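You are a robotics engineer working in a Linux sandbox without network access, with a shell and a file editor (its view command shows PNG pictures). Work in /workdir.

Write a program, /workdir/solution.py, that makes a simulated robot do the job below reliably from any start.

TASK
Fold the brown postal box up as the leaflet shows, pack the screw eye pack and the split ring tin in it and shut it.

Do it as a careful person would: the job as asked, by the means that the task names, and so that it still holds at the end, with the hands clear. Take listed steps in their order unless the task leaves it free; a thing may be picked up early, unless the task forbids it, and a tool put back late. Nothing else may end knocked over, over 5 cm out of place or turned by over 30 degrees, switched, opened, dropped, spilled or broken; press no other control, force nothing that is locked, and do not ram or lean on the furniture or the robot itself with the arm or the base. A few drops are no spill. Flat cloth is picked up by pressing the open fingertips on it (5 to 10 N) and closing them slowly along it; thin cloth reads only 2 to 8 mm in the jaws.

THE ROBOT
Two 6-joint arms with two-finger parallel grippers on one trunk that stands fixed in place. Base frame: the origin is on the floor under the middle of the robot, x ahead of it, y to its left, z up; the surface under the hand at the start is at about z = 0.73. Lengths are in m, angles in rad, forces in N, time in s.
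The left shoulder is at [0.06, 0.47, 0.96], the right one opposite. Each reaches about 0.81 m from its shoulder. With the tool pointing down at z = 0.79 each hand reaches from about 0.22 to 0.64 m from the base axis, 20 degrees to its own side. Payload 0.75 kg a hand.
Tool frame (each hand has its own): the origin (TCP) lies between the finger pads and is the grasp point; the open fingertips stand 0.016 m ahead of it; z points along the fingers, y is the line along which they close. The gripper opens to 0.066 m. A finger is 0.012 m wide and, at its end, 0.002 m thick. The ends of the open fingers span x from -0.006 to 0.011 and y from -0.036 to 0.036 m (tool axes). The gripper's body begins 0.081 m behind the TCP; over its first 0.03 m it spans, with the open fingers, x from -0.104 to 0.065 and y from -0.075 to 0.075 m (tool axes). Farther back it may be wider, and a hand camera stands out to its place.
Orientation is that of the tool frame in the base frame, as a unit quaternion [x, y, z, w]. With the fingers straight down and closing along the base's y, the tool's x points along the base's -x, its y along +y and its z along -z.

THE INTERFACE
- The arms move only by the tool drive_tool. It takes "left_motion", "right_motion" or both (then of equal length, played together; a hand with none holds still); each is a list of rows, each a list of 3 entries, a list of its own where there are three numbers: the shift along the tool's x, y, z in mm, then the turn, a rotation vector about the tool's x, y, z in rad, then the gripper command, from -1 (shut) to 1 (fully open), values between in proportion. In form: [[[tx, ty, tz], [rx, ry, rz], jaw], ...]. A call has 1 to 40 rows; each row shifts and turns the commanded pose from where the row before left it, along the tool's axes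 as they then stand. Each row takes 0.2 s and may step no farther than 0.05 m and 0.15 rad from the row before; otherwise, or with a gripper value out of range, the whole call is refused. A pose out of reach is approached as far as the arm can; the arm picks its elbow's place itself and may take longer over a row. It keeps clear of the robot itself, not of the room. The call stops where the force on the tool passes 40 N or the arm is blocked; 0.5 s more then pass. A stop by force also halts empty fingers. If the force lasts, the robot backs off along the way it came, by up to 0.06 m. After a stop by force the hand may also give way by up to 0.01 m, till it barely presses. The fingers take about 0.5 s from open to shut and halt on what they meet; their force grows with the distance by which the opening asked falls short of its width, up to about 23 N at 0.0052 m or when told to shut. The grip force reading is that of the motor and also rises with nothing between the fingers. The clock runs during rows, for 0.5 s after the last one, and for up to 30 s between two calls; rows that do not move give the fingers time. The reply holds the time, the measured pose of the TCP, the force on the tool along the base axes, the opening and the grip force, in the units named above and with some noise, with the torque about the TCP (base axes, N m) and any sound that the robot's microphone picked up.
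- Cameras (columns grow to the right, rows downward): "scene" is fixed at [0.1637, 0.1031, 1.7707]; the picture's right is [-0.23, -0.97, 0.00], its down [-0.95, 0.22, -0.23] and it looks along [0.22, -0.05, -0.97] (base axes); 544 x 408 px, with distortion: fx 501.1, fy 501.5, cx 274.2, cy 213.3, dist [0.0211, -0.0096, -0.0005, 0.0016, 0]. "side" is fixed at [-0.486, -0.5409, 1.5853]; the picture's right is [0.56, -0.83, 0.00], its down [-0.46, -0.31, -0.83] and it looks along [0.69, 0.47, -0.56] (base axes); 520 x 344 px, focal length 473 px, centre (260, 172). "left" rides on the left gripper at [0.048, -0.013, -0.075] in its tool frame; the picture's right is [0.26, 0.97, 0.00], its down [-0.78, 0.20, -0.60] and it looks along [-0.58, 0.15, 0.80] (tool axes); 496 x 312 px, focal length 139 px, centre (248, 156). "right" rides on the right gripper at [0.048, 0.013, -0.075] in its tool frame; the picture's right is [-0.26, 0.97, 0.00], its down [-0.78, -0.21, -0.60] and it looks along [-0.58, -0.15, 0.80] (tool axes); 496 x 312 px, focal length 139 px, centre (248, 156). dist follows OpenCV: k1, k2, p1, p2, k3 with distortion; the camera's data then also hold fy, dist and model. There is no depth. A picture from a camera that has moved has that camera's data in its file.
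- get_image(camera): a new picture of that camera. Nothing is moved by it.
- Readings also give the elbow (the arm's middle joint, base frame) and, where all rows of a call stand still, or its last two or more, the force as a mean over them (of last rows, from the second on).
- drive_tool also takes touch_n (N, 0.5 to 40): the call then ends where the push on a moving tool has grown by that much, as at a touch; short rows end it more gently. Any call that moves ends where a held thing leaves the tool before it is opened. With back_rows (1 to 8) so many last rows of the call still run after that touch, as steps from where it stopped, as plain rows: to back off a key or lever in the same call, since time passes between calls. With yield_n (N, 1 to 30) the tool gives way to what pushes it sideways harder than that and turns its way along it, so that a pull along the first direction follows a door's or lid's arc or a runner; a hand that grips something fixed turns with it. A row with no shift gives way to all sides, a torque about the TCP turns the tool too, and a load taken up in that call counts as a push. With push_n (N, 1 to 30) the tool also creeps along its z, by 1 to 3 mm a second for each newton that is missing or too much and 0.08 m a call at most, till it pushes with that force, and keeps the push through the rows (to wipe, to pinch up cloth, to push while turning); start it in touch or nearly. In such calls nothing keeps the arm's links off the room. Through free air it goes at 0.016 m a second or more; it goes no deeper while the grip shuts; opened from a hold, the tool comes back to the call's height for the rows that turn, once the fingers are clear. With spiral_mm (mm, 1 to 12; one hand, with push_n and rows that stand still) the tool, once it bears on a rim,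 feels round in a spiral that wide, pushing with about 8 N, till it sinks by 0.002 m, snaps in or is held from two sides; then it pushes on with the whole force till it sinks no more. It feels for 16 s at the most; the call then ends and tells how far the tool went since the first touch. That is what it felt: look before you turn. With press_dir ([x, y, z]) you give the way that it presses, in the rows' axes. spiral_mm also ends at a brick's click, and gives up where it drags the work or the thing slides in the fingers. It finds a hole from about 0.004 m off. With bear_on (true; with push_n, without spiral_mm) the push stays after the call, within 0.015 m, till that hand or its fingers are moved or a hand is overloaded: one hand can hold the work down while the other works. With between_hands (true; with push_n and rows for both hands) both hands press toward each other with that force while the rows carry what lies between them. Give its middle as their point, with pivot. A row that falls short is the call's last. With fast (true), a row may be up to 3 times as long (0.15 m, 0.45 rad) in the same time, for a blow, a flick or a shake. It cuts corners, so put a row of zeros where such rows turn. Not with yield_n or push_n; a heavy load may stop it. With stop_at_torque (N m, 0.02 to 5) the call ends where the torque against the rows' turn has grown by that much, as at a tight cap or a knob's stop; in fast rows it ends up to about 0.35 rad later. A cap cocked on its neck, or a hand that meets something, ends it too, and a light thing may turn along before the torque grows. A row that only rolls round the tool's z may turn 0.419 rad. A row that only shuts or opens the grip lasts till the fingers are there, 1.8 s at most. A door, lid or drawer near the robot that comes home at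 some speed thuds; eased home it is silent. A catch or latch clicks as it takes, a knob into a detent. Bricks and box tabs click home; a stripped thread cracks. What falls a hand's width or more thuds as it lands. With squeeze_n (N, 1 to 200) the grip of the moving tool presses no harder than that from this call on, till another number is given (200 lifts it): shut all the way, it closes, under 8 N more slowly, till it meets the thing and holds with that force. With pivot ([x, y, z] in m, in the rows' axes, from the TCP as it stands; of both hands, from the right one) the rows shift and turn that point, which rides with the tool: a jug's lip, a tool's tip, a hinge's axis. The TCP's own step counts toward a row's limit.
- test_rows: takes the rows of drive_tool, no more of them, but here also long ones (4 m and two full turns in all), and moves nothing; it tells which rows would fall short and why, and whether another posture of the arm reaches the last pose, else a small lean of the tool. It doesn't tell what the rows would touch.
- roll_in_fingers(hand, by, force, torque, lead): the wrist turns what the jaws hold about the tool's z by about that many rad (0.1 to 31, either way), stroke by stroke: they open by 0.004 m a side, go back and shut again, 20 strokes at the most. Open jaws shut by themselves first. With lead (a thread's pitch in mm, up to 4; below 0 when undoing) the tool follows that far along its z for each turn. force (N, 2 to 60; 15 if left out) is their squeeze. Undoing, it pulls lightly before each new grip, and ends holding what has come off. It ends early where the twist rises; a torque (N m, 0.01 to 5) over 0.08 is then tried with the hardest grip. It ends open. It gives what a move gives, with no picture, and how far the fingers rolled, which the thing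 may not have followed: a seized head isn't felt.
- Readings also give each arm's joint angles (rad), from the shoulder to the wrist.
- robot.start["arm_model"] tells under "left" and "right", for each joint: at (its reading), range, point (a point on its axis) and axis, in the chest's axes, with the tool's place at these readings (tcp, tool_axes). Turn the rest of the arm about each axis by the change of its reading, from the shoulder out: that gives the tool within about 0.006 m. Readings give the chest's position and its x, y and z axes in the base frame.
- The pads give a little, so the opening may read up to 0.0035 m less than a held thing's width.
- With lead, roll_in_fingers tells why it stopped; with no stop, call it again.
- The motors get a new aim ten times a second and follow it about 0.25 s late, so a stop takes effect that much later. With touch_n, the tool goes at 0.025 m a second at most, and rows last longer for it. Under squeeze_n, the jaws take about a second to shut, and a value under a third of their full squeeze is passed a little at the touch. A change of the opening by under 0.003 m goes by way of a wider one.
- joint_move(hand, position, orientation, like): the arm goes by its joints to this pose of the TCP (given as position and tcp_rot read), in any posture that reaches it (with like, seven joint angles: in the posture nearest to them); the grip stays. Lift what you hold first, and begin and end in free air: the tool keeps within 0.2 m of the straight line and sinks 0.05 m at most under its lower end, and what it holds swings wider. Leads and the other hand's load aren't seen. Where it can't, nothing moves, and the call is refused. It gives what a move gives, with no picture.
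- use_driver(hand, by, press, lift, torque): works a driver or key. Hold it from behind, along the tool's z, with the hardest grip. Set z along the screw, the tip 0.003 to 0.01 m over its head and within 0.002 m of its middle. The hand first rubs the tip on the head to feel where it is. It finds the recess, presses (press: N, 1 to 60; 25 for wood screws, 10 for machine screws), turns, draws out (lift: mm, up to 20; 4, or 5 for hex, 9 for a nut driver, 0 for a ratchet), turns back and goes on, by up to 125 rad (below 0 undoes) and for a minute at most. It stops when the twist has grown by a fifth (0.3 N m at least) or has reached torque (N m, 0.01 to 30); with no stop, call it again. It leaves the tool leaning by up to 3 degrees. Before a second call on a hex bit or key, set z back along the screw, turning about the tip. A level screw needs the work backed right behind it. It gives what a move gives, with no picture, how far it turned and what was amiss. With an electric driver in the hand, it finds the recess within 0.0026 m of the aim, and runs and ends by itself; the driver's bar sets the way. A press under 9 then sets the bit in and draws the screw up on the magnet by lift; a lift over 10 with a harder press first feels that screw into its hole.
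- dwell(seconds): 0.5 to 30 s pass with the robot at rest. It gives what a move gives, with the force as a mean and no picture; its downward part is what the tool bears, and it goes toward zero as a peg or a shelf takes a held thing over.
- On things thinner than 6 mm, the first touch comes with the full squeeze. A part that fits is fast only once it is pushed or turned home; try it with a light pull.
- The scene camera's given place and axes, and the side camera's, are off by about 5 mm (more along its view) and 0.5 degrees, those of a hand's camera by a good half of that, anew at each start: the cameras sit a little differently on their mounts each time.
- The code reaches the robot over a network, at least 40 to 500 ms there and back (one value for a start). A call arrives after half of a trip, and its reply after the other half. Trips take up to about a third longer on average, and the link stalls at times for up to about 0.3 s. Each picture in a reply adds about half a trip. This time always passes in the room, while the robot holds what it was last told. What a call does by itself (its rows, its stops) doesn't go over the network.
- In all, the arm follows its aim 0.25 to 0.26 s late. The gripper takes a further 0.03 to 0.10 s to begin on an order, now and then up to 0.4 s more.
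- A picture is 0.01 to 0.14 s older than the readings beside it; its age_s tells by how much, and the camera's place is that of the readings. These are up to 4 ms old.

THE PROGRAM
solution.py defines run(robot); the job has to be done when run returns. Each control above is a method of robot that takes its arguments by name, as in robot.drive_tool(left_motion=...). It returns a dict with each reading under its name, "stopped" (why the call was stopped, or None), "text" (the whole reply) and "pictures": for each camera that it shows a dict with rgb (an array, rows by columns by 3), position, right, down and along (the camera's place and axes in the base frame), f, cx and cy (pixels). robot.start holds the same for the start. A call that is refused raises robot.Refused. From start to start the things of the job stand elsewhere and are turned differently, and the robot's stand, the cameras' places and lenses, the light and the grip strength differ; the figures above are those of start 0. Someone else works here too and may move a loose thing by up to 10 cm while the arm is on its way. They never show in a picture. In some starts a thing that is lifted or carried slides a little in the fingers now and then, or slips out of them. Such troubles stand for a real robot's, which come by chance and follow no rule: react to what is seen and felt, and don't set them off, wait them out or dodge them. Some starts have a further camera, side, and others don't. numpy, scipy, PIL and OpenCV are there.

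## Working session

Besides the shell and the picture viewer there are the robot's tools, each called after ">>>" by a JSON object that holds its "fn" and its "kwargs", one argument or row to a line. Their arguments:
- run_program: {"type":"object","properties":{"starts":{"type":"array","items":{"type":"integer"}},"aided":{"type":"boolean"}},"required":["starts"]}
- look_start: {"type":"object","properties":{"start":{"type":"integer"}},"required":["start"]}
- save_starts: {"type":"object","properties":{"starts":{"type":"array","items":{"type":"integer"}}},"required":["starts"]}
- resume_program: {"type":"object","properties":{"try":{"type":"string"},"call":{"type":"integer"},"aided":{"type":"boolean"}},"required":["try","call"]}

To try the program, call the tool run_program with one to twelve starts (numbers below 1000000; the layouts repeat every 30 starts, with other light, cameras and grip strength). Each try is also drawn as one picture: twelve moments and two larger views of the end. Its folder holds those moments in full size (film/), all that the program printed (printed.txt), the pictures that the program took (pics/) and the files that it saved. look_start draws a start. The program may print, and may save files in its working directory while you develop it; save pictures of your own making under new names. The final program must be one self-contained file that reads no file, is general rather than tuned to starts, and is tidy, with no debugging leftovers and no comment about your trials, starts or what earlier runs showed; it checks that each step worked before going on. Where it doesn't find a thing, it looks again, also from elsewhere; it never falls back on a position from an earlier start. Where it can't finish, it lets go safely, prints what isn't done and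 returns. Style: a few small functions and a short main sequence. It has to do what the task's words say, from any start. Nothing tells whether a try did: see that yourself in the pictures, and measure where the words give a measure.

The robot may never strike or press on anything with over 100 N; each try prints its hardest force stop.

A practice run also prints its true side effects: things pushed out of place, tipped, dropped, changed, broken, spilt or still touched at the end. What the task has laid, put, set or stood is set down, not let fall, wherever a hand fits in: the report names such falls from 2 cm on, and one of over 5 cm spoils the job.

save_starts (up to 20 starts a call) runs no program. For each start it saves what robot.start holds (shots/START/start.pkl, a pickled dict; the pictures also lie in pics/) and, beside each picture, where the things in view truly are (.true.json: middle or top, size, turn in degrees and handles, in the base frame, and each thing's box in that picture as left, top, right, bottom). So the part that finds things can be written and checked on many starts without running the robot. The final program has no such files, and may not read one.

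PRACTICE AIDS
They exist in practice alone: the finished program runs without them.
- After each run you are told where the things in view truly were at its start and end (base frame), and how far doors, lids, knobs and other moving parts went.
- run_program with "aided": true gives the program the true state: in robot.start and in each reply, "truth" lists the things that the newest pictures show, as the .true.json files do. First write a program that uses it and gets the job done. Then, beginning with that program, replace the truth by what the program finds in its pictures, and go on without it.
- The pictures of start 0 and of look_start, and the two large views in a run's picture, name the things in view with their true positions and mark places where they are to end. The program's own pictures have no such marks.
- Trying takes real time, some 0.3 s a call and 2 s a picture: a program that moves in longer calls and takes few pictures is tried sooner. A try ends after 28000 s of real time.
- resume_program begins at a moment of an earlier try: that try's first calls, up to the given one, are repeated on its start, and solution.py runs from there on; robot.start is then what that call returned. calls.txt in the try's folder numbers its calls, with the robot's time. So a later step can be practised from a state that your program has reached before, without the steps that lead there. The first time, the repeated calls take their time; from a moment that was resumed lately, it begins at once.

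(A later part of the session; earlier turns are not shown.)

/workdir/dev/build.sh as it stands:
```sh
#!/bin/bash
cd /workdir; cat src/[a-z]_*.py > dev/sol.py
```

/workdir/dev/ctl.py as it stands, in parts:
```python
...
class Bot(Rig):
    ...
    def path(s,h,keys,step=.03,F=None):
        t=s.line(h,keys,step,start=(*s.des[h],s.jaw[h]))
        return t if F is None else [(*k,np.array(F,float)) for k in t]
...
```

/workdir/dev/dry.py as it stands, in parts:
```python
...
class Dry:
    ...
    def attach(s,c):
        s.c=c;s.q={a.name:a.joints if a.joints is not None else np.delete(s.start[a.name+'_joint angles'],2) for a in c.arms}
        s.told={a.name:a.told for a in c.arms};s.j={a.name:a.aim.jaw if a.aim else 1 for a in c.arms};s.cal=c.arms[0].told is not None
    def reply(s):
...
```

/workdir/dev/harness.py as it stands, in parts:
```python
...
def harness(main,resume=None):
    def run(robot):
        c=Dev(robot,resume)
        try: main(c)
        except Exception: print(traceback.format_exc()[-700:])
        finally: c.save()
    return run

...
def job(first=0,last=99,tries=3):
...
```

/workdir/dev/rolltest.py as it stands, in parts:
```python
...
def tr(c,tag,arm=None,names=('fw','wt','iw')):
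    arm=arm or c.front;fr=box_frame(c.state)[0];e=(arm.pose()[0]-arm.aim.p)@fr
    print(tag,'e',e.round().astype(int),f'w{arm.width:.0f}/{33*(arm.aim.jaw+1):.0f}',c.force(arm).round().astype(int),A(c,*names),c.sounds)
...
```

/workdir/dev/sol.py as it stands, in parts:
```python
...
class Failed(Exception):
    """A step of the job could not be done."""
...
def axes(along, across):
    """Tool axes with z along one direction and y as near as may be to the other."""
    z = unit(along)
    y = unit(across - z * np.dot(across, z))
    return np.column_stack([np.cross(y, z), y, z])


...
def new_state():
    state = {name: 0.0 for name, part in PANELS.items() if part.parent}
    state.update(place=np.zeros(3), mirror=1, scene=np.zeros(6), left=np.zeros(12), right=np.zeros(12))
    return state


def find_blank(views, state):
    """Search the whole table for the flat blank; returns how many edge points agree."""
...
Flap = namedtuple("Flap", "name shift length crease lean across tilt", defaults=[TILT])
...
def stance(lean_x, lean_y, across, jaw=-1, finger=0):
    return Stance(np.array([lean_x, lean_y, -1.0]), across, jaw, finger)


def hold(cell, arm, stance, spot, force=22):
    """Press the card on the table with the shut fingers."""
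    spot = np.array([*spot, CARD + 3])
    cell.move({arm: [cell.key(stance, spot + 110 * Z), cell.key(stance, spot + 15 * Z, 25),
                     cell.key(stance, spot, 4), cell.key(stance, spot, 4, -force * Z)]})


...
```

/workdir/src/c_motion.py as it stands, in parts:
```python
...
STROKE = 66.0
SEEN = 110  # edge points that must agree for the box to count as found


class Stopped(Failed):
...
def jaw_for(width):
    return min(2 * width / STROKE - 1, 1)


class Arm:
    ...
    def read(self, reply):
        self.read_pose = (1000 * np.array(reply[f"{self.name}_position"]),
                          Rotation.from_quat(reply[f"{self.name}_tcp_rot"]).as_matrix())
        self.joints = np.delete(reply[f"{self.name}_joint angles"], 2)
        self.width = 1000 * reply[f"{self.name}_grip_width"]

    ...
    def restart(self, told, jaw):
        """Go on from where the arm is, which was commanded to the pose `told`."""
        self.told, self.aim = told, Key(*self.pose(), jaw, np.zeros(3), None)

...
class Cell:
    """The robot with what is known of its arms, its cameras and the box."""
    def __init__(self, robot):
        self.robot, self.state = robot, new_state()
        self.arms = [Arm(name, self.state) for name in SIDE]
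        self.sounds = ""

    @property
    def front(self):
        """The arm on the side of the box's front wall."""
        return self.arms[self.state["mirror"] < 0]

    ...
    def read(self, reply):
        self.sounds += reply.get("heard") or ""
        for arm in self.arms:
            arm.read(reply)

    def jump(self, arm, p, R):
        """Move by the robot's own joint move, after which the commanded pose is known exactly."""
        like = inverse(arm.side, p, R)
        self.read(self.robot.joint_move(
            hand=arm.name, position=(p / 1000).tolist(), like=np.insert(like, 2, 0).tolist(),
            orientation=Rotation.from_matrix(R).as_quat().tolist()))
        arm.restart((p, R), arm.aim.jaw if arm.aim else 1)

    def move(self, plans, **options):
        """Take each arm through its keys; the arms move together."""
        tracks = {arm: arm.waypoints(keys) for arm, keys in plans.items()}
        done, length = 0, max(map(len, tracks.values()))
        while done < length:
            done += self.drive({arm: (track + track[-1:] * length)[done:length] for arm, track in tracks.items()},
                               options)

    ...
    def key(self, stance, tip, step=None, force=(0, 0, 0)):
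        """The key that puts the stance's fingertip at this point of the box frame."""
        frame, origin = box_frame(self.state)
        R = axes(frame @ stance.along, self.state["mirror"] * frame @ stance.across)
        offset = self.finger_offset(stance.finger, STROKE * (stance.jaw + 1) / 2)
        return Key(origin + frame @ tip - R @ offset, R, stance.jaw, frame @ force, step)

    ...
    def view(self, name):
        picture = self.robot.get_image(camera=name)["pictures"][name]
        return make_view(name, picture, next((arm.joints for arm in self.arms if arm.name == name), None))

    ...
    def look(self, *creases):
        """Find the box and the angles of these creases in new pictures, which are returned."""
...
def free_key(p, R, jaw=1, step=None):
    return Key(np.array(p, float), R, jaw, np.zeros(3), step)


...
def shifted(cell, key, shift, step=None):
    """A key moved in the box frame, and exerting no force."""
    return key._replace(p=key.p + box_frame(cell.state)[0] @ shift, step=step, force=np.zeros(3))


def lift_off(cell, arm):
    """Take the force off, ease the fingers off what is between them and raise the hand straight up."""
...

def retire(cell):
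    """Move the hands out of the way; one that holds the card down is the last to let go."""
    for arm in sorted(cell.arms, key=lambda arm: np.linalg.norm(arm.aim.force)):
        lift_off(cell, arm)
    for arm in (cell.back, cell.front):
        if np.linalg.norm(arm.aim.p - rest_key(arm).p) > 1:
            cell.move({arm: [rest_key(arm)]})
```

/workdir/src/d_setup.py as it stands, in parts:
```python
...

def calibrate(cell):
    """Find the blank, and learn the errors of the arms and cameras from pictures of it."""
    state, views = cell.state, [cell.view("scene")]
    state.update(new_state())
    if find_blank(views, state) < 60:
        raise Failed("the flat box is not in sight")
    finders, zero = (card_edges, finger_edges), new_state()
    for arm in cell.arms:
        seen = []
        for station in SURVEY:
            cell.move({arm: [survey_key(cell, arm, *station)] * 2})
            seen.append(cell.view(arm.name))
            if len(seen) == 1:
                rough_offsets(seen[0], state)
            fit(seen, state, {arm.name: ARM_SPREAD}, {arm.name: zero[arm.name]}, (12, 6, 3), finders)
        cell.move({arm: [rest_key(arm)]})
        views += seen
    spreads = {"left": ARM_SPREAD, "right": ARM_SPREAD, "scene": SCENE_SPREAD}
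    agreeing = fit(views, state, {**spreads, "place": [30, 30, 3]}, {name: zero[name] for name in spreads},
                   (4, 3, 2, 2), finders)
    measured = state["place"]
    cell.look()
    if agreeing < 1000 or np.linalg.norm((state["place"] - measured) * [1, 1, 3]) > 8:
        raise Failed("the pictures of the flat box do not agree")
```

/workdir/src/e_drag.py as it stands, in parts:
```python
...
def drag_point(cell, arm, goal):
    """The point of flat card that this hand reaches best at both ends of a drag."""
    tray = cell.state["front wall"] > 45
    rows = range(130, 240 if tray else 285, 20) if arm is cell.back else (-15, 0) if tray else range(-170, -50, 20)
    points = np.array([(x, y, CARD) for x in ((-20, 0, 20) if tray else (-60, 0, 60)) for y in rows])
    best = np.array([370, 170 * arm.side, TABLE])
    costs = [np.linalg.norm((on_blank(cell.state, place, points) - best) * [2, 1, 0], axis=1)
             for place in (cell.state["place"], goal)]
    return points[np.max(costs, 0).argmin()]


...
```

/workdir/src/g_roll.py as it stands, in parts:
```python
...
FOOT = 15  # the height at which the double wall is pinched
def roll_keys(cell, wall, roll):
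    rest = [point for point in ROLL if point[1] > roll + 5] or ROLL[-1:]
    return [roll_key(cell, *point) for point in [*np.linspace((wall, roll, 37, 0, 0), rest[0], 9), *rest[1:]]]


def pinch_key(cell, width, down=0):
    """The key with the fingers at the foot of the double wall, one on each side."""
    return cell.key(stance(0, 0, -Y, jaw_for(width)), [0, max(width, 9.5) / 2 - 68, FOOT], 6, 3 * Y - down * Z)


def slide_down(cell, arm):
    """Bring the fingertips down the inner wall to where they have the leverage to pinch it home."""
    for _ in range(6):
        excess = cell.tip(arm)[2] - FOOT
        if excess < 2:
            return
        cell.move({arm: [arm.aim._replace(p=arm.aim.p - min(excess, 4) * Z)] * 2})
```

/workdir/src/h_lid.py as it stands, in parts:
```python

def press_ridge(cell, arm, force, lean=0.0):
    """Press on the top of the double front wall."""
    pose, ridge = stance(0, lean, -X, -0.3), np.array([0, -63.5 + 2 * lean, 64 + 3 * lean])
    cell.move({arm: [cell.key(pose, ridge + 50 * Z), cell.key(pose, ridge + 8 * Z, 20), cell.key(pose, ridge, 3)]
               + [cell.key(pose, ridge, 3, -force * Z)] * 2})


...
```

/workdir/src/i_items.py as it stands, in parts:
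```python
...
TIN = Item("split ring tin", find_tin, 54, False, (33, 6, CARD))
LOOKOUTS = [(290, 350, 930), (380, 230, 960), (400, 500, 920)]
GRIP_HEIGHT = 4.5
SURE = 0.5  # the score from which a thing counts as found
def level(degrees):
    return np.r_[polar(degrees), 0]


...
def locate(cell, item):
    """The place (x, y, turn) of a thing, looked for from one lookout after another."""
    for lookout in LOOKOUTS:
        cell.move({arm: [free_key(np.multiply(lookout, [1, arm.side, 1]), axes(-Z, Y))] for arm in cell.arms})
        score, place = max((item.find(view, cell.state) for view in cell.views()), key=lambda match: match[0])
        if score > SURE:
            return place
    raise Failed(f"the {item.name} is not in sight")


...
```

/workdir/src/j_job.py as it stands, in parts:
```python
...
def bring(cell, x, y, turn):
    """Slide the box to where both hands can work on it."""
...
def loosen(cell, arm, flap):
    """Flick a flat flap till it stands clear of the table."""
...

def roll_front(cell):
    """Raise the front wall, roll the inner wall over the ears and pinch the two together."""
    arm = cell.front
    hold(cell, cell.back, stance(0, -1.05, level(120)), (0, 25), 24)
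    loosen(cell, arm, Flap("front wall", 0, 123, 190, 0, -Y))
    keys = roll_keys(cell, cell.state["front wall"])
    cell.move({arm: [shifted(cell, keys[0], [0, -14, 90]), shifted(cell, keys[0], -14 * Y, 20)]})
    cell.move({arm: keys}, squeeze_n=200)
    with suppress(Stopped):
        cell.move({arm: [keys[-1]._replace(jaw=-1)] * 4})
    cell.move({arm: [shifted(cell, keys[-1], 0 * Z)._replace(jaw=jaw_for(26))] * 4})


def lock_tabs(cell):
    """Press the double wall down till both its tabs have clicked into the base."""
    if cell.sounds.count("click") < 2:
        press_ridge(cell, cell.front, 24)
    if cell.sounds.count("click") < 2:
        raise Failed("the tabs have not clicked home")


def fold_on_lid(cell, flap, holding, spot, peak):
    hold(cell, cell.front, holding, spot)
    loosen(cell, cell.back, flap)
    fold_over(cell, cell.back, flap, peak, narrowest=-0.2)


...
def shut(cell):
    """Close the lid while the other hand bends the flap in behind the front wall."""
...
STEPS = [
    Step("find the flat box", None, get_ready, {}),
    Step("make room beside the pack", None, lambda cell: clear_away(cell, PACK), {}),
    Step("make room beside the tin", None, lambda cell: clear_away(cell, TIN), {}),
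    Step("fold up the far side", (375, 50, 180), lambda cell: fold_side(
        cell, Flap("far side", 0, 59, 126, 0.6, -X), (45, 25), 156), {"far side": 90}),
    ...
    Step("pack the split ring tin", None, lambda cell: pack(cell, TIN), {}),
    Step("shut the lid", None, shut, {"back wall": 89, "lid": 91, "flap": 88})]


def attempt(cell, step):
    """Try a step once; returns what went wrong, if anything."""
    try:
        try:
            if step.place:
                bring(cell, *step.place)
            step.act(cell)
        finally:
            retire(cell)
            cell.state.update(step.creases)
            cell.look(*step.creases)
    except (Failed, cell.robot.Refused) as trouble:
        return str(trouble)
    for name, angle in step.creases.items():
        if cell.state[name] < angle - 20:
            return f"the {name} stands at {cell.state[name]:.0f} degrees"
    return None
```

```bash
cd /workdir && python3 - <<'EOF'
s=open('src/g_roll.py').read()
a=s.index('def pinch_key');b=s.index('def slide_down')
s=s[:a]+s[b:]+'''def pinch_key(cell, width, jaw, tilt=0, down=-1):
    """The key with a finger on each side of the double wall, whose foot is this wide."""
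    return cell.key(stance(0, np.tan(np.radians(tilt)), -Y, jaw), [0, width / 2 - 68, FOOT], 6, 2 * Y - down * Z)


def tabs_locked(cell):
    return cell.sounds.count("click") >= 2


def pinch_home(cell, arm):
    """Pinch the double wall, and rock it till its tabs have slid over the base and into their slots."""
    cell.move({arm: [pinch_key(cell, width, jaw_for(width)) for width in (26, 18, 10)]
               + [pinch_key(cell, 14, -1)] * 3})
    for _ in range(12):
        if tabs_locked(cell):
            break
        down = 8 if arm.width < 10.5 else -1
        cell.move({arm: [pinch_key(cell, arm.width, -1, tilt, down) for tilt in (-6, -6, 0, 6, 6, 0)]})
    cell.move({arm: [pinch_key(cell, arm.width, jaw_for(arm.width + gap), down=0) for gap in (5, 5, 5, 14, 14)]})


'''
open('src/g_roll.py','w').write(s)

s=open('src/j_job.py').read()
a=s.index('def roll_front');b=s.index('def fold_on_lid')
s=s[:a]+'''def roll_front(cell):
    """Raise the front wall, roll the inner wall over the ears and pinch the two together."""
    if tabs_locked(cell):
        return
    arm, state = cell.front, cell.state
    hold(cell, cell.back, stance(0, -1.05, level(120)), (0, 35), 24)
    loosen(cell, arm, Flap("front wall", 0, 123, 190, 0, -Y, 18))
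    keys = roll_keys(cell, state["front wall"], state["wall top"] + state["inner wall"])
    behind = [0, -19, 16]
    cell.move({arm: [shifted(cell, keys[0], behind + 70 * Z), shifted(cell, keys[0], behind, 20)]})
    cell.move({arm: keys + keys[-1:]})
    slide_down(cell, arm)
    pinch_home(cell, arm)


def lock_tabs(cell):
    """Press the double wall down till both its tabs have clicked into the base."""
    for shift in (0, 40, -40):
        press_ridge(cell, cell.front, 24, shift=shift)
        if tabs_locked(cell):
            return
        lift_off(cell, cell.front)
    raise Failed("the tabs have not clicked home")


'''+s[b:]
a=s.index('def attempt')
s=s[:a]+'''def attempt(cell, step):
    """Try a step once, clear the hands and check the creases; returns what went wrong, if anything."""
    trouble = None
    try:
        if step.place:
            bring(cell, *step.place)
        step.act(cell)
    except (Failed, cell.robot.Refused) as failure:
        trouble = str(failure)
    retire(cell)
    cell.state.update(step.creases)
    inspect(cell, *step.creases)
    short = [f"the {name} stands at {cell.state[name]:.0f} degrees"
             for name, angle in step.creases.items() if cell.state[name] < angle - 20]
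    return trouble or ", ".join(short) or None


def complete(cell, step):
    for _ in range(TRIES):
        trouble = attempt(cell, step)
        if trouble is None:
            return
        print(f"Trying to {step.name}: {trouble}.")
    raise Failed(trouble)


def run(robot):
    cell = Cell(robot)
    for done, step in enumerate(STEPS):
        try:
            complete(cell, step)
        except (Failed, robot.Refused) as failure:
            print(f"Giving up, as {failure}. Not done: {'; '.join(left.name for left in STEPS[done:])}.")
            return
    print("The box is folded up, packed and shut.")
'''
s=s.replace('''{"back wall": 89, "lid": 91, "flap": 88})]
''','''{"back wall": 89, "lid": 91, "flap": 88})]
TRIES = 3
''')
s=s.replace('''        retire(cell)
        cell.look()
    raise Failed("the box does not slide''','''        retire(cell)
        inspect(cell)
    raise Failed("the box does not slide''')
open('src/j_job.py','w').write(s)

s=open('src/h_lid.py').read()
s=s.replace("def press_ridge(cell, arm, force, lean=0.0):","def press_ridge(cell, arm, force, lean=0.0, shift=0):").replace("np.array([0, -63.5 + 2 * lean","np.array([shift, -63.5 + 2 * lean").lstrip('\n')
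open('src/h_lid.py','w').write(s)

s=open('src/e_drag.py').read()
s=s.replace('tray = cell.state["front wall"] > 45','tray = cell.state["front wall"] > 8')
open('src/e_drag.py','w').write(s)

s=open('src/c_motion.py').read()
s=s.replace('''        self.sounds = ""

''','''        self.sounds = ""
        self.read(robot.start)
        for arm in self.arms:
            arm.restart(arm.read_pose, 1)

''',1).replace("arm.restart((p, R), arm.aim.jaw if arm.aim else 1)","arm.restart((p, R), arm.aim.jaw)")
s=s.rstrip('\n')+'''


def look_from(cell, lookout):
    """New pictures with the hands over this point and its mirror image."""
    cell.move({arm: [free_key(np.multiply(lookout, [1, arm.side, 1]), axes(-Z, Y))] for arm in cell.arms})


def inspect(cell, *creases):
    """Find the box and these creases with the hands at rest or, failing that, from the lookouts."""
    for lookout in LOOKOUTS:
        with suppress(Failed):
            return cell.look(*creases)
        look_from(cell, lookout)
    return cell.look(*creases)


'''
s=s.replace('"""New pictures with the hands over this point and its mirror image."""','"""Take the hands, and so their cameras, to this point and to its mirror image."""')
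s=s.replace("SEEN = 110  # edge points that must agree for the box to count as found\n","SEEN = 110  # edge points that must agree for the box to count as found\nLOOKOUTS = [(290, 350, 930), (380, 230, 960), (400, 500, 920)]\n")
open('src/c_motion.py','w').write(s)

s=open('src/i_items.py').read()
s=s.replace("LOOKOUTS = [(290, 350, 930), (380, 230, 960), (400, 500, 920)]\n","")
s=s.replace("        cell.move({arm: [free_key(np.multiply(lookout, [1, arm.side, 1]), axes(-Z, Y))] for arm in cell.arms})\n","        look_from(cell, lookout)\n")
open('src/i_items.py','w').write(s)

s=open('src/d_setup.py').read()
s=s.replace('''def calibrate(cell):
    """Find the blank, and learn the errors of the arms and cameras from pictures of it."""
    state, views = cell.state, [cell.view("scene")]
    state.update(new_state())
    if find_blank(views, state) < 60:
        raise Failed("the flat box is not in sight")
    finders''','''def sight_blank(cell):
    """Find the blank by the scene camera or, failing that, by the hands' too; returns the pictures."""
    views = [cell.view("scene")]
    for lookout in LOOKOUTS:
        cell.state.update(new_state())
        if find_blank(views, cell.state) >= 60:
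            return views
        look_from(cell, lookout)
        views = cell.views()
    raise Failed("the flat box is not in sight")


def calibrate(cell):
    """Find the blank, and learn the errors of the arms and cameras from pictures of it."""
    state, views = cell.state, sight_blank(cell)
    finders''')
open('src/d_setup.py','w').write(s)
EOF
cat > solution.py <<'EOF'
import sys; sys.path.insert(0,'/workdir/dev')
from harness import *
run=harness(job())
EOF
python3 dev/dry.py 0
```

```text
dry ok 117 s
[0] find the flat box
[1] make room beside the pack
  locate 39 screw eye pack [ 524.  358. -108.] [ 524.  358.    8. -108.    0.]
  pick 43 w 0.0 tip [523.8 358.    4.5] [ 524.  358.    8. -108.    0.]
[2] make room beside the tin
  locate 55 split ring tin [ 426. -312.   93.] [ 426. -312.    8.   93.    0.]
  pick 59 w 0.0 tip [ 425.8 -312.1    4.4] [ 426. -312.    8.   93.    0.]
[3] fold up the far side
  TROUBLE a hand cannot reach [ 217. -520.  837.]
[3] fold up the far side
  TROUBLE a hand cannot reach [ 219. -520.  837.]
[3] fold up the far side
  TROUBLE a hand cannot reach [ 220. -519.  837.]
failed at 3 a hand cannot reach [ 220. -519.  837.]

  calibrate:756/drive:608 left plate -17
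  calibrate:761/drive:608 left plate 20
  pick:1102/drive:608 left leaflet -6
  pick:1103/drive:608 left leaflet -0
```

```bash
cd /workdir && sed -i "s/s.cal=c.arms\[0\].told is not None/s.cal=bool(c.state['place'].any())/" dev/dry.py && python3 dev/dry.py 0
```

```text
dry ok 834 s
  pick:1102/drive:608 left leaflet -6
  pick:1103/drive:608 left leaflet -0
  land:858/drive:608 left leaflet -5
  flick:869/drive:608 left leaflet -4
  bend_to:878/drive:608 hands 17; right near back ear 1; right far back ear 1; left near front ear 1; left far front ear 1
  bend_to:882/drive:608 hands 17; right near back ear 2; right far back ear 2; left near front ear 2; left far front ear 2
  fold_over:908/drive:608 hands 17
  fold_ear:930/drive:608 right near back ear 1; right far back ear 1; left near front ear 1; left far front ear 1
  drag:812/drive:608 left wall top 0; left inner wall 1; left front wall 1; right flap 1
  raise_lid:1236/drive:608 right flap 2
  raise_lid:1241/drive:608 right flap 4
```

>>> {"fn": "run_program", "kwargs": {
  "starts": [3,8,11,21,25,28],
  "aided": true
}}

```text
start 3: the program ran to its end; ended at 1095 s after 479 calls; force stops 0; side effects: none; picture: runs/058_start3/film.png
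truly, at the start (base frame, m): brown postal box middle [0.346, -0.012, 0.731], turned 147.0 degrees; screw eye pack middle [0.49, 0.289, 0.738], turned -160.0 degrees; brown postal box inside top [0.346, -0.014, 0.733], turned 147.0 degrees; split ring tin middle [0.265, -0.452, 0.738], turned 176.0 degrees; brown postal box front wall middle [0.399, 0.068, 0.731], turned to -0.0 degrees (shut 90.0, open 0.0); brown postal box wall top middle [0.417, 0.096, 0.731], turned to -0.0 degrees (shut 90.0, open 0.0); brown postal box right front ear middle [0.292, 0.135, 0.731], turned to -0.0 degrees (shut 90.0, open 0.0); brown postal box left lid wing middle [0.337, -0.234, 0.731], turned to 0.0 degrees (shut 90.0, open 0.0); brown postal box inner wall middle [0.435, 0.123, 0.731], turned to -0.0 degrees (shut 90.0, open 0.0); brown postal box right side middle [0.241, 0.057, 0.731], turned to -0.0 degrees (shut 90.0, open 0.0); brown postal box left back ear middle [0.401, -0.159, 0.731], turned to 0.0 degrees (shut 90.0, open 0.0); brown postal box back wall middle [0.294, -0.093, 0.731], turned to -0.0 degrees (shut 90.0, open 0.0); brown postal box left front ear middle [0.503, -0.004, 0.731], turned to -0.0 degrees (shut 90.0, open 0.0); brown postal box right back ear middle [0.19, -0.02, 0.731], turned to 0.0 degrees (shut 90.0, open 0.0); brown postal box lid middle [0.244, -0.169, 0.731], turned to -0.0 degrees (shut 90.0, open 0.0); brown postal box left side middle [0.452, -0.081, 0.731], turned to -0.0 degrees (shut 90.0, open 0.0)
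truly, at the end (base frame, m): brown postal box middle [0.365, 0.001, 0.731], turned 179.0 degrees; screw eye pack middle [0.395, -0.004, 0.741], turned 90.0 degrees; brown postal box inside top [0.365, -0.001, 0.733], turned 179.0 degrees; split ring tin middle [0.331, -0.007, 0.741], turned -103.0 degrees; brown postal box wall top middle [0.366, 0.065, 0.791], turned to 89.8 degrees (shut 90.0, open 0.0); brown postal box front wall middle [0.367, 0.068, 0.761], turned to 89.5 degrees (shut 90.0, open 0.0); brown postal box back wall middle [0.364, -0.067, 0.761], turned to 88.0 degrees (shut 90.0, open 0.0); brown postal box right back ear middle [0.297, -0.061, 0.761], turned to 89.5 degrees (shut 90.0, open 0.0); brown postal box inner wall middle [0.366, 0.061, 0.761], turned to 89.5 degrees (shut 90.0, open 0.0); brown postal box lid flap middle [0.366, 0.056, 0.759], turned to 84.8 degrees (shut 90.0, open 0.0); brown postal box left front ear middle [0.434, 0.063, 0.761], turned to 89.6 degrees (shut 90.0, open 0.0); brown postal box left back ear middle [0.431, -0.064, 0.761], turned to 89.5 degrees (shut 90.0, open 0.0); brown postal box lid middle [0.365, -0.006, 0.787], turned to 95.0 degrees (shut 90.0, open 0.0); brown postal box right side middle [0.269, 0.003, 0.761], turned to 89.9 degrees (shut 90.0, open 0.0); brown postal box right lid wing middle [0.275, -0.002, 0.765], turned to 94.1 degrees (shut 90.0, open 0.0); brown postal box left lid wing middle [0.455, -0.006, 0.765], turned to 95.3 degrees (shut 90.0, open 0.0)
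truly, parts that move: brown postal box front wall turns from 90 (shut) to 0 (open) degrees: -0 at the start, -0 to 90.4 on the way, 89.5 at the end; brown postal box wall top turns from 90 (shut) to 0 (open) degrees: -0 at the start, -1.2 to 97.9 on the way, 89.8 at the end; brown postal box right front ear turns from 90 (shut) to 0 (open) degrees: -0 at the start, -68.6 to 154.8 on the way, 89.6 at the end; brown postal box left lid wing turns from 90 (shut) to 0 (open) degrees: 0 at the start, 0 to 166.6 on the way, 95.3 at the end; brown postal box inner wall turns from 90 (shut) to 0 (open) degrees: -0 at the start, -1 to 103.3 on the way, 89.5 at the end; brown postal box right side turns from 90 (shut) to 0 (open) degrees: -0 at the start, -0 to 158.2 on the way, 89.9 at the end; brown postal box left back ear turns from 90 (shut) to 0 (open) degrees: 0 at the start, -74.6 to 156.1 on the way, 89.5 at the end; brown postal box back wall turns from 90 (shut) to 0 (open) degrees: -0 at the start, -0.3 to 90.4 on the way, 88 at the end
done

start 8: the program ran to its end; ended at 1132 s after 482 calls; force stops 0; side effects: none; picture: runs/058_start8/film.png
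truly, at the start (base frame, m): brown postal box middle [0.371, -0.005, 0.731], turned -168.0 degrees; screw eye pack middle [0.432, 0.257, 0.738], turned -32.0 degrees; brown postal box inside top [0.371, -0.006, 0.733], turned -168.0 degrees; split ring tin middle [0.485, -0.409, 0.738], turned -39.0 degrees; brown postal box lid flap middle [0.427, -0.273, 0.731], turned to -0.0 degrees (shut 90.0, open 0.0); brown postal box lid middle [0.409, -0.188, 0.731], turned to -0.0 degrees (shut 90.0, open 0.0); brown postal box left lid wing middle [0.521, -0.168, 0.731], turned to 0.0 degrees (shut 90.0, open 0.0); brown postal box right lid wing middle [0.299, -0.215, 0.731], turned to 0.0 degrees (shut 90.0, open 0.0); brown postal box back wall middle [0.391, -0.099, 0.731], turned to -0.0 degrees (shut 90.0, open 0.0); brown postal box left back ear middle [0.513, -0.069, 0.731], turned to 0.0 degrees (shut 90.0, open 0.0); brown postal box right back ear middle [0.267, -0.121, 0.731], turned to 0.0 degrees (shut 90.0, open 0.0); brown postal box right front ear middle [0.228, 0.06, 0.731], turned to -0.0 degrees (shut 90.0, open 0.0); postal box leaflet middle [0.716, -0.083, 0.863], turned -91.0 degrees; brown postal box front wall middle [0.351, 0.089, 0.731], turned to -0.0 degrees (shut 90.0, open 0.0); brown postal box wall top middle [0.344, 0.122, 0.731], turned to -0.0 degrees (shut 90.0, open 0.0); brown postal box right side middle [0.247, -0.031, 0.731], turned to -0.0 degrees (shut 90.0, open 0.0)
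truly, at the end (base frame, m): brown postal box middle [0.363, 0.003, 0.731], turned 179.0 degrees; screw eye pack middle [0.393, 0.004, 0.741], turned -85.0 degrees; brown postal box inside top [0.363, 0.001, 0.733], turned 179.0 degrees; split ring tin middle [0.326, 0.0, 0.741], turned 41.0 degrees; brown postal box wall top middle [0.363, 0.067, 0.791], turned to 89.5 degrees (shut 90.0, open 0.0); brown postal box right front ear middle [0.296, 0.067, 0.761], turned to 89.6 degrees (shut 90.0, open 0.0); brown postal box front wall middle [0.363, 0.07, 0.761], turned to 89.5 degrees (shut 90.0, open 0.0); brown postal box back wall middle [0.362, -0.064, 0.761], turned to 88.0 degrees (shut 90.0, open 0.0); brown postal box inner wall middle [0.363, 0.063, 0.761], turned to 89.8 degrees (shut 90.0, open 0.0); brown postal box lid flap middle [0.363, 0.058, 0.759], turned to 84.8 degrees (shut 90.0, open 0.0); brown postal box left front ear middle [0.43, 0.066, 0.761], turned to 89.6 degrees (shut 90.0, open 0.0); brown postal box left back ear middle [0.429, -0.061, 0.761], turned to 89.5 degrees (shut 90.0, open 0.0); brown postal box lid middle [0.363, -0.004, 0.787], turned to 95.0 degrees (shut 90.0, open 0.0); brown postal box right lid wing middle [0.273, -0.001, 0.765], turned to 94.8 degrees (shut 90.0, open 0.0); brown postal box right side middle [0.266, 0.004, 0.761], turned to 89.8 degrees (shut 90.0, open 0.0); brown postal box left lid wing middle [0.453, -0.003, 0.765], turned to 95.6 degrees (shut 90.0, open 0.0)
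truly, parts that move: brown postal box lid flap turns from 90 (shut) to 0 (open) degrees: -0 at the start, -0 to 115 on the way, 84.8 at the end; brown postal box lid turns from 90 (shut) to 0 (open) degrees: -0 at the start, -0.2 to 95 on the way, 95 at the end; brown postal box left lid wing turns from 90 (shut) to 0 (open) degrees: 0 at the start, 0 to 166.1 on the way, 95.6 at the end; brown postal box right lid wing turns from 90 (shut) to 0 (open) degrees: 0 at the start, 0 to 165.3 on the way, 94.8 at the end; brown postal box back wall turns from 90 (shut) to 0 (open) degrees: -0 at the start, -0.2 to 90.4 on the way, 88 at the end; brown postal box left back ear turns from 90 (shut) to 0 (open) degrees: 0 at the start, -70.6 to 152.8 on the way, 89.5 at the end; brown postal box right back ear turns from 90 (shut) to 0 (open) degrees: 0 at the start, -68.9 to 156.9 on the way, 89.5 at the end; brown postal box right front ear turns from 90 (shut) to 0 (open) degrees: -0 at the start, -69 to 155.4 on the way, 89.6 at the end
done

start 11: the program ran to its end; ended at 735 s after 384 calls; force stops 0; side effects: none; picture: runs/058_start11/film.png
truly, at the start (base frame, m): brown postal box middle [0.427, 0.125, 0.731], turned 162.0 degrees; screw eye pack middle [0.395, 0.385, 0.738], turned -117.0 degrees; brown postal box inside top [0.427, 0.123, 0.733], turned 162.0 degrees; split ring tin middle [0.399, -0.333, 0.738], turned 66.0 degrees; brown postal box lid middle [0.369, -0.054, 0.731], turned to -0.0 degrees (shut 90.0, open 0.0); brown postal box lid flap middle [0.343, -0.136, 0.731], turned to -0.0 degrees (shut 90.0, open 0.0); brown postal box right lid wing middle [0.26, -0.022, 0.731], turned to 0.0 degrees (shut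 90.0, open 0.0); brown postal box back wall middle [0.397, 0.033, 0.731], turned to -0.0 degrees (shut 90.0, open 0.0); brown postal box wall top middle [0.467, 0.247, 0.731], turned to 0.0 degrees (shut 90.0, open 0.0); brown postal box inner wall middle [0.477, 0.278, 0.731], turned to 0.0 degrees (shut 90.0, open 0.0); brown postal box front wall middle [0.457, 0.216, 0.731], turned to -0.0 degrees (shut 90.0, open 0.0); brown postal box right front ear middle [0.336, 0.251, 0.731], turned to -0.0 degrees (shut 90.0, open 0.0); brown postal box left lid wing middle [0.477, -0.092, 0.731], turned to 0.0 degrees (shut 90.0, open 0.0); brown postal box right back ear middle [0.279, 0.075, 0.731], turned to 0.0 degrees (shut 90.0, open 0.0); brown postal box right side middle [0.307, 0.163, 0.731], turned to -0.0 degrees (shut 90.0, open 0.0); brown postal box left back ear middle [0.518, -0.002, 0.731], turned to 0.0 degrees (shut 90.0, open 0.0)
truly, at the end (base frame, m): brown postal box middle [0.417, 0.112, 0.731], turned 176.0 degrees; screw eye pack middle [0.426, 0.483, 0.738], turned -177.0 degrees; brown postal box inside top [0.417, 0.11, 0.733], turned 176.0 degrees; split ring tin middle [0.427, -0.477, 0.738], turned 43.0 degrees; brown postal box right front ear middle [0.353, 0.18, 0.761], turned to 89.6 degrees (shut 90.0, open 0.0); brown postal box wall top middle [0.421, 0.175, 0.791], turned to 84.0 degrees (shut 90.0, open 0.0); brown postal box front wall middle [0.421, 0.179, 0.761], turned to 89.6 degrees (shut 90.0, open 0.0); brown postal box inner wall middle [0.421, 0.172, 0.762], turned to 95.3 degrees (shut 90.0, open 0.0); brown postal box right side middle [0.32, 0.118, 0.761], turned to 89.1 degrees (shut 90.0, open 0.0); brown postal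 box lid flap middle [0.399, -0.161, 0.732], turned to 0.1 degrees (shut 90.0, open 0.0); brown postal box left front ear middle [0.488, 0.171, 0.761], turned to 89.6 degrees (shut 90.0, open 0.0); brown postal box right back ear middle [0.345, 0.052, 0.761], turned to 88.0 degrees (shut 90.0, open 0.0); brown postal box right lid wing middle [0.291, -0.071, 0.732], turned to 0.1 degrees (shut 90.0, open 0.0); brown postal box lid middle [0.404, -0.075, 0.732], turned to -0.1 degrees (shut 90.0, open 0.0); brown postal box left side middle [0.513, 0.106, 0.761], turned to 89.1 degrees (shut 90.0, open 0.0); brown postal box left back ear middle [0.48, 0.043, 0.761], turned to 86.4 degrees (shut 90.0, open 0.0)
truly, parts that move: brown postal box lid turns from 90 (shut) to 0 (open) degrees: -0 at the start, -0.2 to 0.1 on the way, -0.1 at the end; brown postal box lid flap turns from 90 (shut) to 0 (open) degrees: -0 at the start, -0 to 0.1 on the way, 0.1 at the end; brown postal box right lid wing turns from 90 (shut) to 0 (open) degrees: 0 at the start, 0 to 0.1 on the way, 0.1 at the end; brown postal box back wall turns from 90 (shut) to 0 (open) degrees: -0 at the start, -0.6 to 3.1 on the way, 0.1 at the end; brown postal box wall top turns from 90 (shut) to 0 (open) degrees: 0 at the start, -0.1 to 97.8 on the way, 84 at the end; brown postal box inner wall turns from 90 (shut) to 0 (open) degrees: 0 at the start, 0 to 101.6 on the way, 95.3 at the end; brown postal box front wall turns from 90 (shut) to 0 (open) degrees: -0 at the start, -0 to 90.4 on the way, 89.6 at the end; brown postal box right front ear turns from 90 (shut) to 0 (open) degrees: -0 at the start, -68.5 to 156.6 on the way, 89.6 at the end
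failed at 9 the box does not slide into place

start 21: the program ran to its end; ended at 973 s after 462 calls; force stops 0; side effects: none; picture: runs/058_start21/film.png
truly, at the start (base frame, m): brown postal box middle [0.38, 0.053, 0.731], turned -175.0 degrees; screw eye pack middle [0.415, 0.415, 0.738], turned 89.0 degrees; brown postal box inside top [0.38, 0.051, 0.733], turned -175.0 degrees; split ring tin middle [0.426, -0.306, 0.738], turned 172.0 degrees; brown postal box inner wall middle [0.366, 0.214, 0.731], turned to -0.0 degrees (shut 90.0, open 0.0); brown postal box wall top middle [0.369, 0.181, 0.731], turned to -0.0 degrees (shut 90.0, open 0.0); brown postal box front wall middle [0.372, 0.149, 0.731], turned to -0.0 degrees (shut 90.0, open 0.0); brown postal box lid middle [0.396, -0.134, 0.731], turned to -0.0 degrees (shut 90.0, open 0.0); brown postal box back wall middle [0.388, -0.043, 0.731], turned to -0.0 degrees (shut 90.0, open 0.0); brown postal box right lid wing middle [0.283, -0.147, 0.731], turned to 0.0 degrees (shut 90.0, open 0.0); brown postal box right back ear middle [0.262, -0.051, 0.731], turned to 0.0 degrees (shut 90.0, open 0.0); brown postal box right front ear middle [0.246, 0.134, 0.731], turned to -0.0 degrees (shut 90.0, open 0.0); brown postal box left front ear middle [0.497, 0.156, 0.731], turned to -0.0 degrees (shut 90.0, open 0.0); brown postal box lid flap middle [0.404, -0.22, 0.731], turned to -0.0 degrees (shut 90.0, open 0.0); brown postal box right side middle [0.254, 0.042, 0.731], turned to -0.0 degrees (shut 90.0, open 0.0); brown postal box left lid wing middle [0.51, -0.127, 0.731], turned to 0.0 degrees (shut 90.0, open 0.0)
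truly, at the end (base frame, m): brown postal box middle [0.369, 0.004, 0.731], turned -179.0 degrees; brown postal box inside top [0.369, 0.002, 0.733], turned -179.0 degrees; split ring tin middle [0.335, -0.005, 0.741], turned -122.0 degrees; brown postal box wall top middle [0.368, 0.067, 0.791], turned to 89.8 degrees (shut 90.0, open 0.0); brown postal box back wall middle [0.37, -0.064, 0.761], turned to 88.0 degrees (shut 90.0, open 0.0); brown postal box right back ear middle [0.303, -0.06, 0.761], turned to 89.5 degrees (shut 90.0, open 0.0); brown postal box front wall middle [0.368, 0.071, 0.761], turned to 89.5 degrees (shut 90.0, open 0.0); brown postal box inner wall middle [0.369, 0.063, 0.761], turned to 89.5 degrees (shut 90.0, open 0.0); brown postal box lid flap middle [0.369, 0.059, 0.759], turned to 84.8 degrees (shut 90.0, open 0.0); brown postal box left back ear middle [0.437, -0.059, 0.761], turned to 89.5 degrees (shut 90.0, open 0.0); brown postal box left front ear middle [0.436, 0.068, 0.761], turned to 89.6 degrees (shut 90.0, open 0.0); brown postal box lid middle [0.369, -0.003, 0.787], turned to 95.0 degrees (shut 90.0, open 0.0); brown postal box right lid wing middle [0.279, -0.002, 0.766], turned to 95.1 degrees (shut 90.0, open 0.0); brown postal box right side middle [0.273, 0.003, 0.761], turned to 90.9 degrees (shut 90.0, open 0.0); brown postal box left lid wing middle [0.46, 0.0, 0.765], turned to 94.5 degrees (shut 90.0, open 0.0); brown postal box left side middle [0.466, 0.005, 0.761], turned to 89.8 degrees (shut 90.0, open 0.0)
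truly, parts that move: brown postal box inner wall turns from 90 (shut) to 0 (open) degrees: -0 at the start, -0 to 109.5 on the way, 89.5 at the end; brown postal box wall top turns from 90 (shut) to 0 (open) degrees: -0 at the start, -0.2 to 97.8 on the way, 89.8 at the end; brown postal box front wall turns from 90 (shut) to 0 (open) degrees: -0 at the start, -0.1 to 90.4 on the way, 89.5 at the end; brown postal box lid turns from 90 (shut) to 0 (open) degrees: -0 at the start, -0.3 to 95.1 on the way, 95 at the end; brown postal box back wall turns from 90 (shut) to 0 (open) degrees: -0 at the start, -0.1 to 90.4 on the way, 88 at the end; brown postal box right lid wing turns from 90 (shut) to 0 (open) degrees: 0 at the start, 0 to 168.7 on the way, 95.1 at the end; brown postal box right back ear turns from 90 (shut) to 0 (open) degrees: 0 at the start, -68.3 to 155.7 on the way, 89.5 at the end; brown postal box right front ear turns from 90 (shut) to 0 (open) degrees: -0 at the start, -68.3 to 157 on the way, 89.6 at the end
done

start 25: the program ran to its end; ended at 1156 s after 477 calls; force stops 2, the hardest at 40 N; side effects: none; picture: runs/058_start25/film.png
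truly, at the start (base frame, m): brown postal box middle [0.398, 0.07, 0.731], turned 170.0 degrees; screw eye pack middle [0.562, 0.374, 0.738], turned 75.0 degrees; brown postal box inside top [0.398, 0.068, 0.733], turned 170.0 degrees; split ring tin middle [0.381, -0.452, 0.738], turned -156.0 degrees; brown postal box lid flap middle [0.349, -0.199, 0.731], turned to -0.0 degrees (shut 90.0, open 0.0); brown postal box lid middle [0.364, -0.114, 0.731], turned to -0.0 degrees (shut 90.0, open 0.0); brown postal box right lid wing middle [0.252, -0.097, 0.731], turned to 0.0 degrees (shut 90.0, open 0.0); brown postal box back wall middle [0.381, -0.025, 0.731], turned to -0.0 degrees (shut 90.0, open 0.0); brown postal box left lid wing middle [0.476, -0.138, 0.731], turned to 0.0 degrees (shut 90.0, open 0.0); brown postal box right back ear middle [0.258, 0.002, 0.731], turned to 0.0 degrees (shut 90.0, open 0.0); brown postal box right front ear middle [0.291, 0.184, 0.731], turned to -0.0 degrees (shut 90.0, open 0.0); brown postal box right side middle [0.274, 0.093, 0.731], turned to -0.0 degrees (shut 90.0, open 0.0); brown postal box front wall middle [0.416, 0.164, 0.731], turned to -0.0 degrees (shut 90.0, open 0.0); brown postal box wall top middle [0.422, 0.197, 0.731], turned to -0.0 degrees (shut 90.0, open 0.0); brown postal box inner wall middle [0.428, 0.229, 0.731], turned to -0.0 degrees (shut 90.0, open 0.0); brown postal box left back ear middle [0.505, -0.044, 0.731], turned to 0.0 degrees (shut 90.0, open 0.0)
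truly, at the end (base frame, m): brown postal box middle [0.398, 0.088, 0.731], turned -179.0 degrees; screw eye pack middle [0.431, 0.081, 0.741], turned -89.0 degrees; brown postal box inside top [0.398, 0.087, 0.733], turned -179.0 degrees; split ring tin middle [0.366, 0.081, 0.741], turned -69.0 degrees; brown postal box wall top middle [0.396, 0.152, 0.791], turned to 90.0 degrees (shut 90.0, open 0.0); brown postal box right front ear middle [0.329, 0.15, 0.761], turned to 89.6 degrees (shut 90.0, open 0.0); brown postal box front wall middle [0.396, 0.155, 0.761], turned to 89.5 degrees (shut 90.0, open 0.0); brown postal box inner wall middle [0.396, 0.148, 0.761], turned to 89.3 degrees (shut 90.0, open 0.0); brown postal box left front ear middle [0.463, 0.153, 0.761], turned to 89.6 degrees (shut 90.0, open 0.0); brown postal box right side middle [0.301, 0.086, 0.761], turned to 89.2 degrees (shut 90.0, open 0.0); brown postal box lid flap middle [0.399, 0.029, 0.912], turned to 42.8 degrees (shut 90.0, open 0.0); brown postal box right lid wing middle [0.307, 0.016, 0.837], turned to 87.5 degrees (shut 90.0, open 0.0); brown postal box left side middle [0.494, 0.091, 0.761], turned to 90.2 degrees (shut 90.0, open 0.0); brown postal box right back ear middle [0.332, 0.022, 0.761], turned to 86.9 degrees (shut 90.0, open 0.0); brown postal box lid middle [0.4, -0.004, 0.838], turned to 50.6 degrees (shut 90.0, open 0.0); brown postal box left lid wing middle [0.489, 0.02, 0.836], turned to 97.2 degrees (shut 90.0, open 0.0)
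truly, parts that move: brown postal box lid flap turns from 90 (shut) to 0 (open) degrees: -0 at the start, -0 to 117.5 on the way, 42.8 at the end; brown postal box lid turns from 90 (shut) to 0 (open) degrees: -0 at the start, -0.3 to 86.6 on the way, 50.6 at the end; brown postal box right lid wing turns from 90 (shut) to 0 (open) degrees: 0 at the start, 0 to 166.5 on the way, 87.5 at the end; brown postal box back wall turns from 90 (shut) to 0 (open) degrees: -0 at the start, -0.5 to 90.6 on the way, 62.9 at the end; brown postal box left lid wing turns from 90 (shut) to 0 (open) degrees: 0 at the start, 0 to 168 on the way, 97.2 at the end; brown postal box right back ear turns from 90 (shut) to 0 (open) degrees: 0 at the start, -65.5 to 157.6 on the way, 86.9 at the end; brown postal box right front ear turns from 90 (shut) to 0 (open) degrees: -0 at the start, -65.6 to 155.9 on the way, 89.6 at the end; brown postal box right side turns from 90 (shut) to 0 (open) degrees: -0 at the start, -0 to 157.1 on the way, 89.2 at the end
failed at 14 the back wall stands at 47 degrees, the lid stands at 52 degrees, the flap stands at 12 degrees

start 28: the program ran to its end; ended at 782 s after 407 calls; force stops 0; side effects: none; picture: runs/058_start28/film.png
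truly, at the start (base frame, m): brown postal box middle [0.433, -0.14, 0.731], turned 23.0 degrees; screw eye pack middle [0.499, 0.27, 0.738], turned 83.0 degrees; brown postal box inside top [0.432, -0.139, 0.733], turned 23.0 degrees; split ring tin middle [0.386, -0.368, 0.738], turned -101.0 degrees; brown postal box left side middle [0.317, -0.19, 0.731], turned to -0.0 degrees (shut 90.0, open 0.0); brown postal box left front ear middle [0.354, -0.275, 0.731], turned to -0.0 degrees (shut 90.0, open 0.0); brown postal box front wall middle [0.471, -0.229, 0.731], turned to -0.0 degrees (shut 90.0, open 0.0); brown postal box left back ear middle [0.28, -0.105, 0.731], turned to 0.0 degrees (shut 90.0, open 0.0); brown postal box wall top middle [0.484, -0.259, 0.731], turned to 0.0 degrees (shut 90.0, open 0.0); brown postal box inner wall middle [0.496, -0.289, 0.731], turned to 0.0 degrees (shut 90.0, open 0.0); brown postal box back wall middle [0.395, -0.052, 0.731], turned to -0.0 degrees (shut 90.0, open 0.0); brown postal box lid flap middle [0.325, 0.111, 0.731], turned to -0.0 degrees (shut 90.0, open 0.0); brown postal box lid middle [0.359, 0.032, 0.731], turned to -0.0 degrees (shut 90.0, open 0.0); brown postal box right lid wing middle [0.462, 0.079, 0.731], turned to 0.0 degrees (shut 90.0, open 0.0); brown postal box left lid wing middle [0.253, -0.01, 0.731], turned to 0.0 degrees (shut 90.0, open 0.0); brown postal box right side middle [0.549, -0.091, 0.731], turned to -0.0 degrees (shut 90.0, open 0.0)
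truly, at the end (base frame, m): brown postal box middle [0.41, -0.106, 0.731], turned 6.0 degrees; screw eye pack middle [0.421, 0.485, 0.738], turned -179.0 degrees; brown postal box inside top [0.41, -0.105, 0.733], turned 6.0 degrees; split ring tin middle [0.426, -0.481, 0.738], turned -120.0 degrees; brown postal box wall top middle [0.416, -0.169, 0.791], turned to 87.2 degrees (shut 90.0, open 0.0); brown postal box left front ear middle [0.35, -0.176, 0.76], turned to 89.6 degrees (shut 90.0, open 0.0); brown postal box front wall middle [0.417, -0.173, 0.761], turned to 89.5 degrees (shut 90.0, open 0.0); brown postal box inner wall middle [0.416, -0.166, 0.762], turned to 92.1 degrees (shut 90.0, open 0.0); brown postal box lid flap middle [0.382, 0.166, 0.732], turned to 0.1 degrees (shut 90.0, open 0.0); brown postal box left side middle [0.315, -0.116, 0.761], turned to 91.2 degrees (shut 90.0, open 0.0); brown postal box right front ear middle [0.483, -0.163, 0.761], turned to 89.6 degrees (shut 90.0, open 0.0); brown postal box left back ear middle [0.337, -0.048, 0.76], turned to 86.5 degrees (shut 90.0, open 0.0); brown postal box left lid wing middle [0.278, 0.072, 0.732], turned to 0.1 degrees (shut 90.0, open 0.0); brown postal box lid middle [0.391, 0.08, 0.731], turned to -0.0 degrees (shut 90.0, open 0.0); brown postal box right side middle [0.506, -0.097, 0.761], turned to 89.8 degrees (shut 90.0, open 0.0); brown postal box right lid wing middle [0.504, 0.095, 0.732], turned to 0.1 degrees (shut 90.0, open 0.0)
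truly, parts that move: brown postal box left side turns from 90 (shut) to 0 (open) degrees: -0 at the start, -0 to 158.6 on the way, 91.2 at the end; brown postal box left front ear turns from 90 (shut) to 0 (open) degrees: -0 at the start, -69.4 to 159.6 on the way, 89.6 at the end; brown postal box front wall turns from 90 (shut) to 0 (open) degrees: -0 at the start, -0 to 90.4 on the way, 89.5 at the end; brown postal box left back ear turns from 90 (shut) to 0 (open) degrees: 0 at the start, -69.3 to 157.1 on the way, 86.5 at the end; brown postal box wall top turns from 90 (shut) to 0 (open) degrees: 0 at the start, -0.2 to 98 on the way, 87.2 at the end; brown postal box inner wall turns from 90 (shut) to 0 (open) degrees: 0 at the start, -0.2 to 109.7 on the way, 92.1 at the end; brown postal box back wall turns from 90 (shut) to 0 (open) degrees: -0 at the start, -0.1 to 1.9 on the way, 0 at the end; brown postal box lid flap turns from 90 (shut) to 0 (open) degrees: -0 at the start, -0 to 0.1 on the way, 0.1 at the end
failed at 9 the box does not slide into place
```

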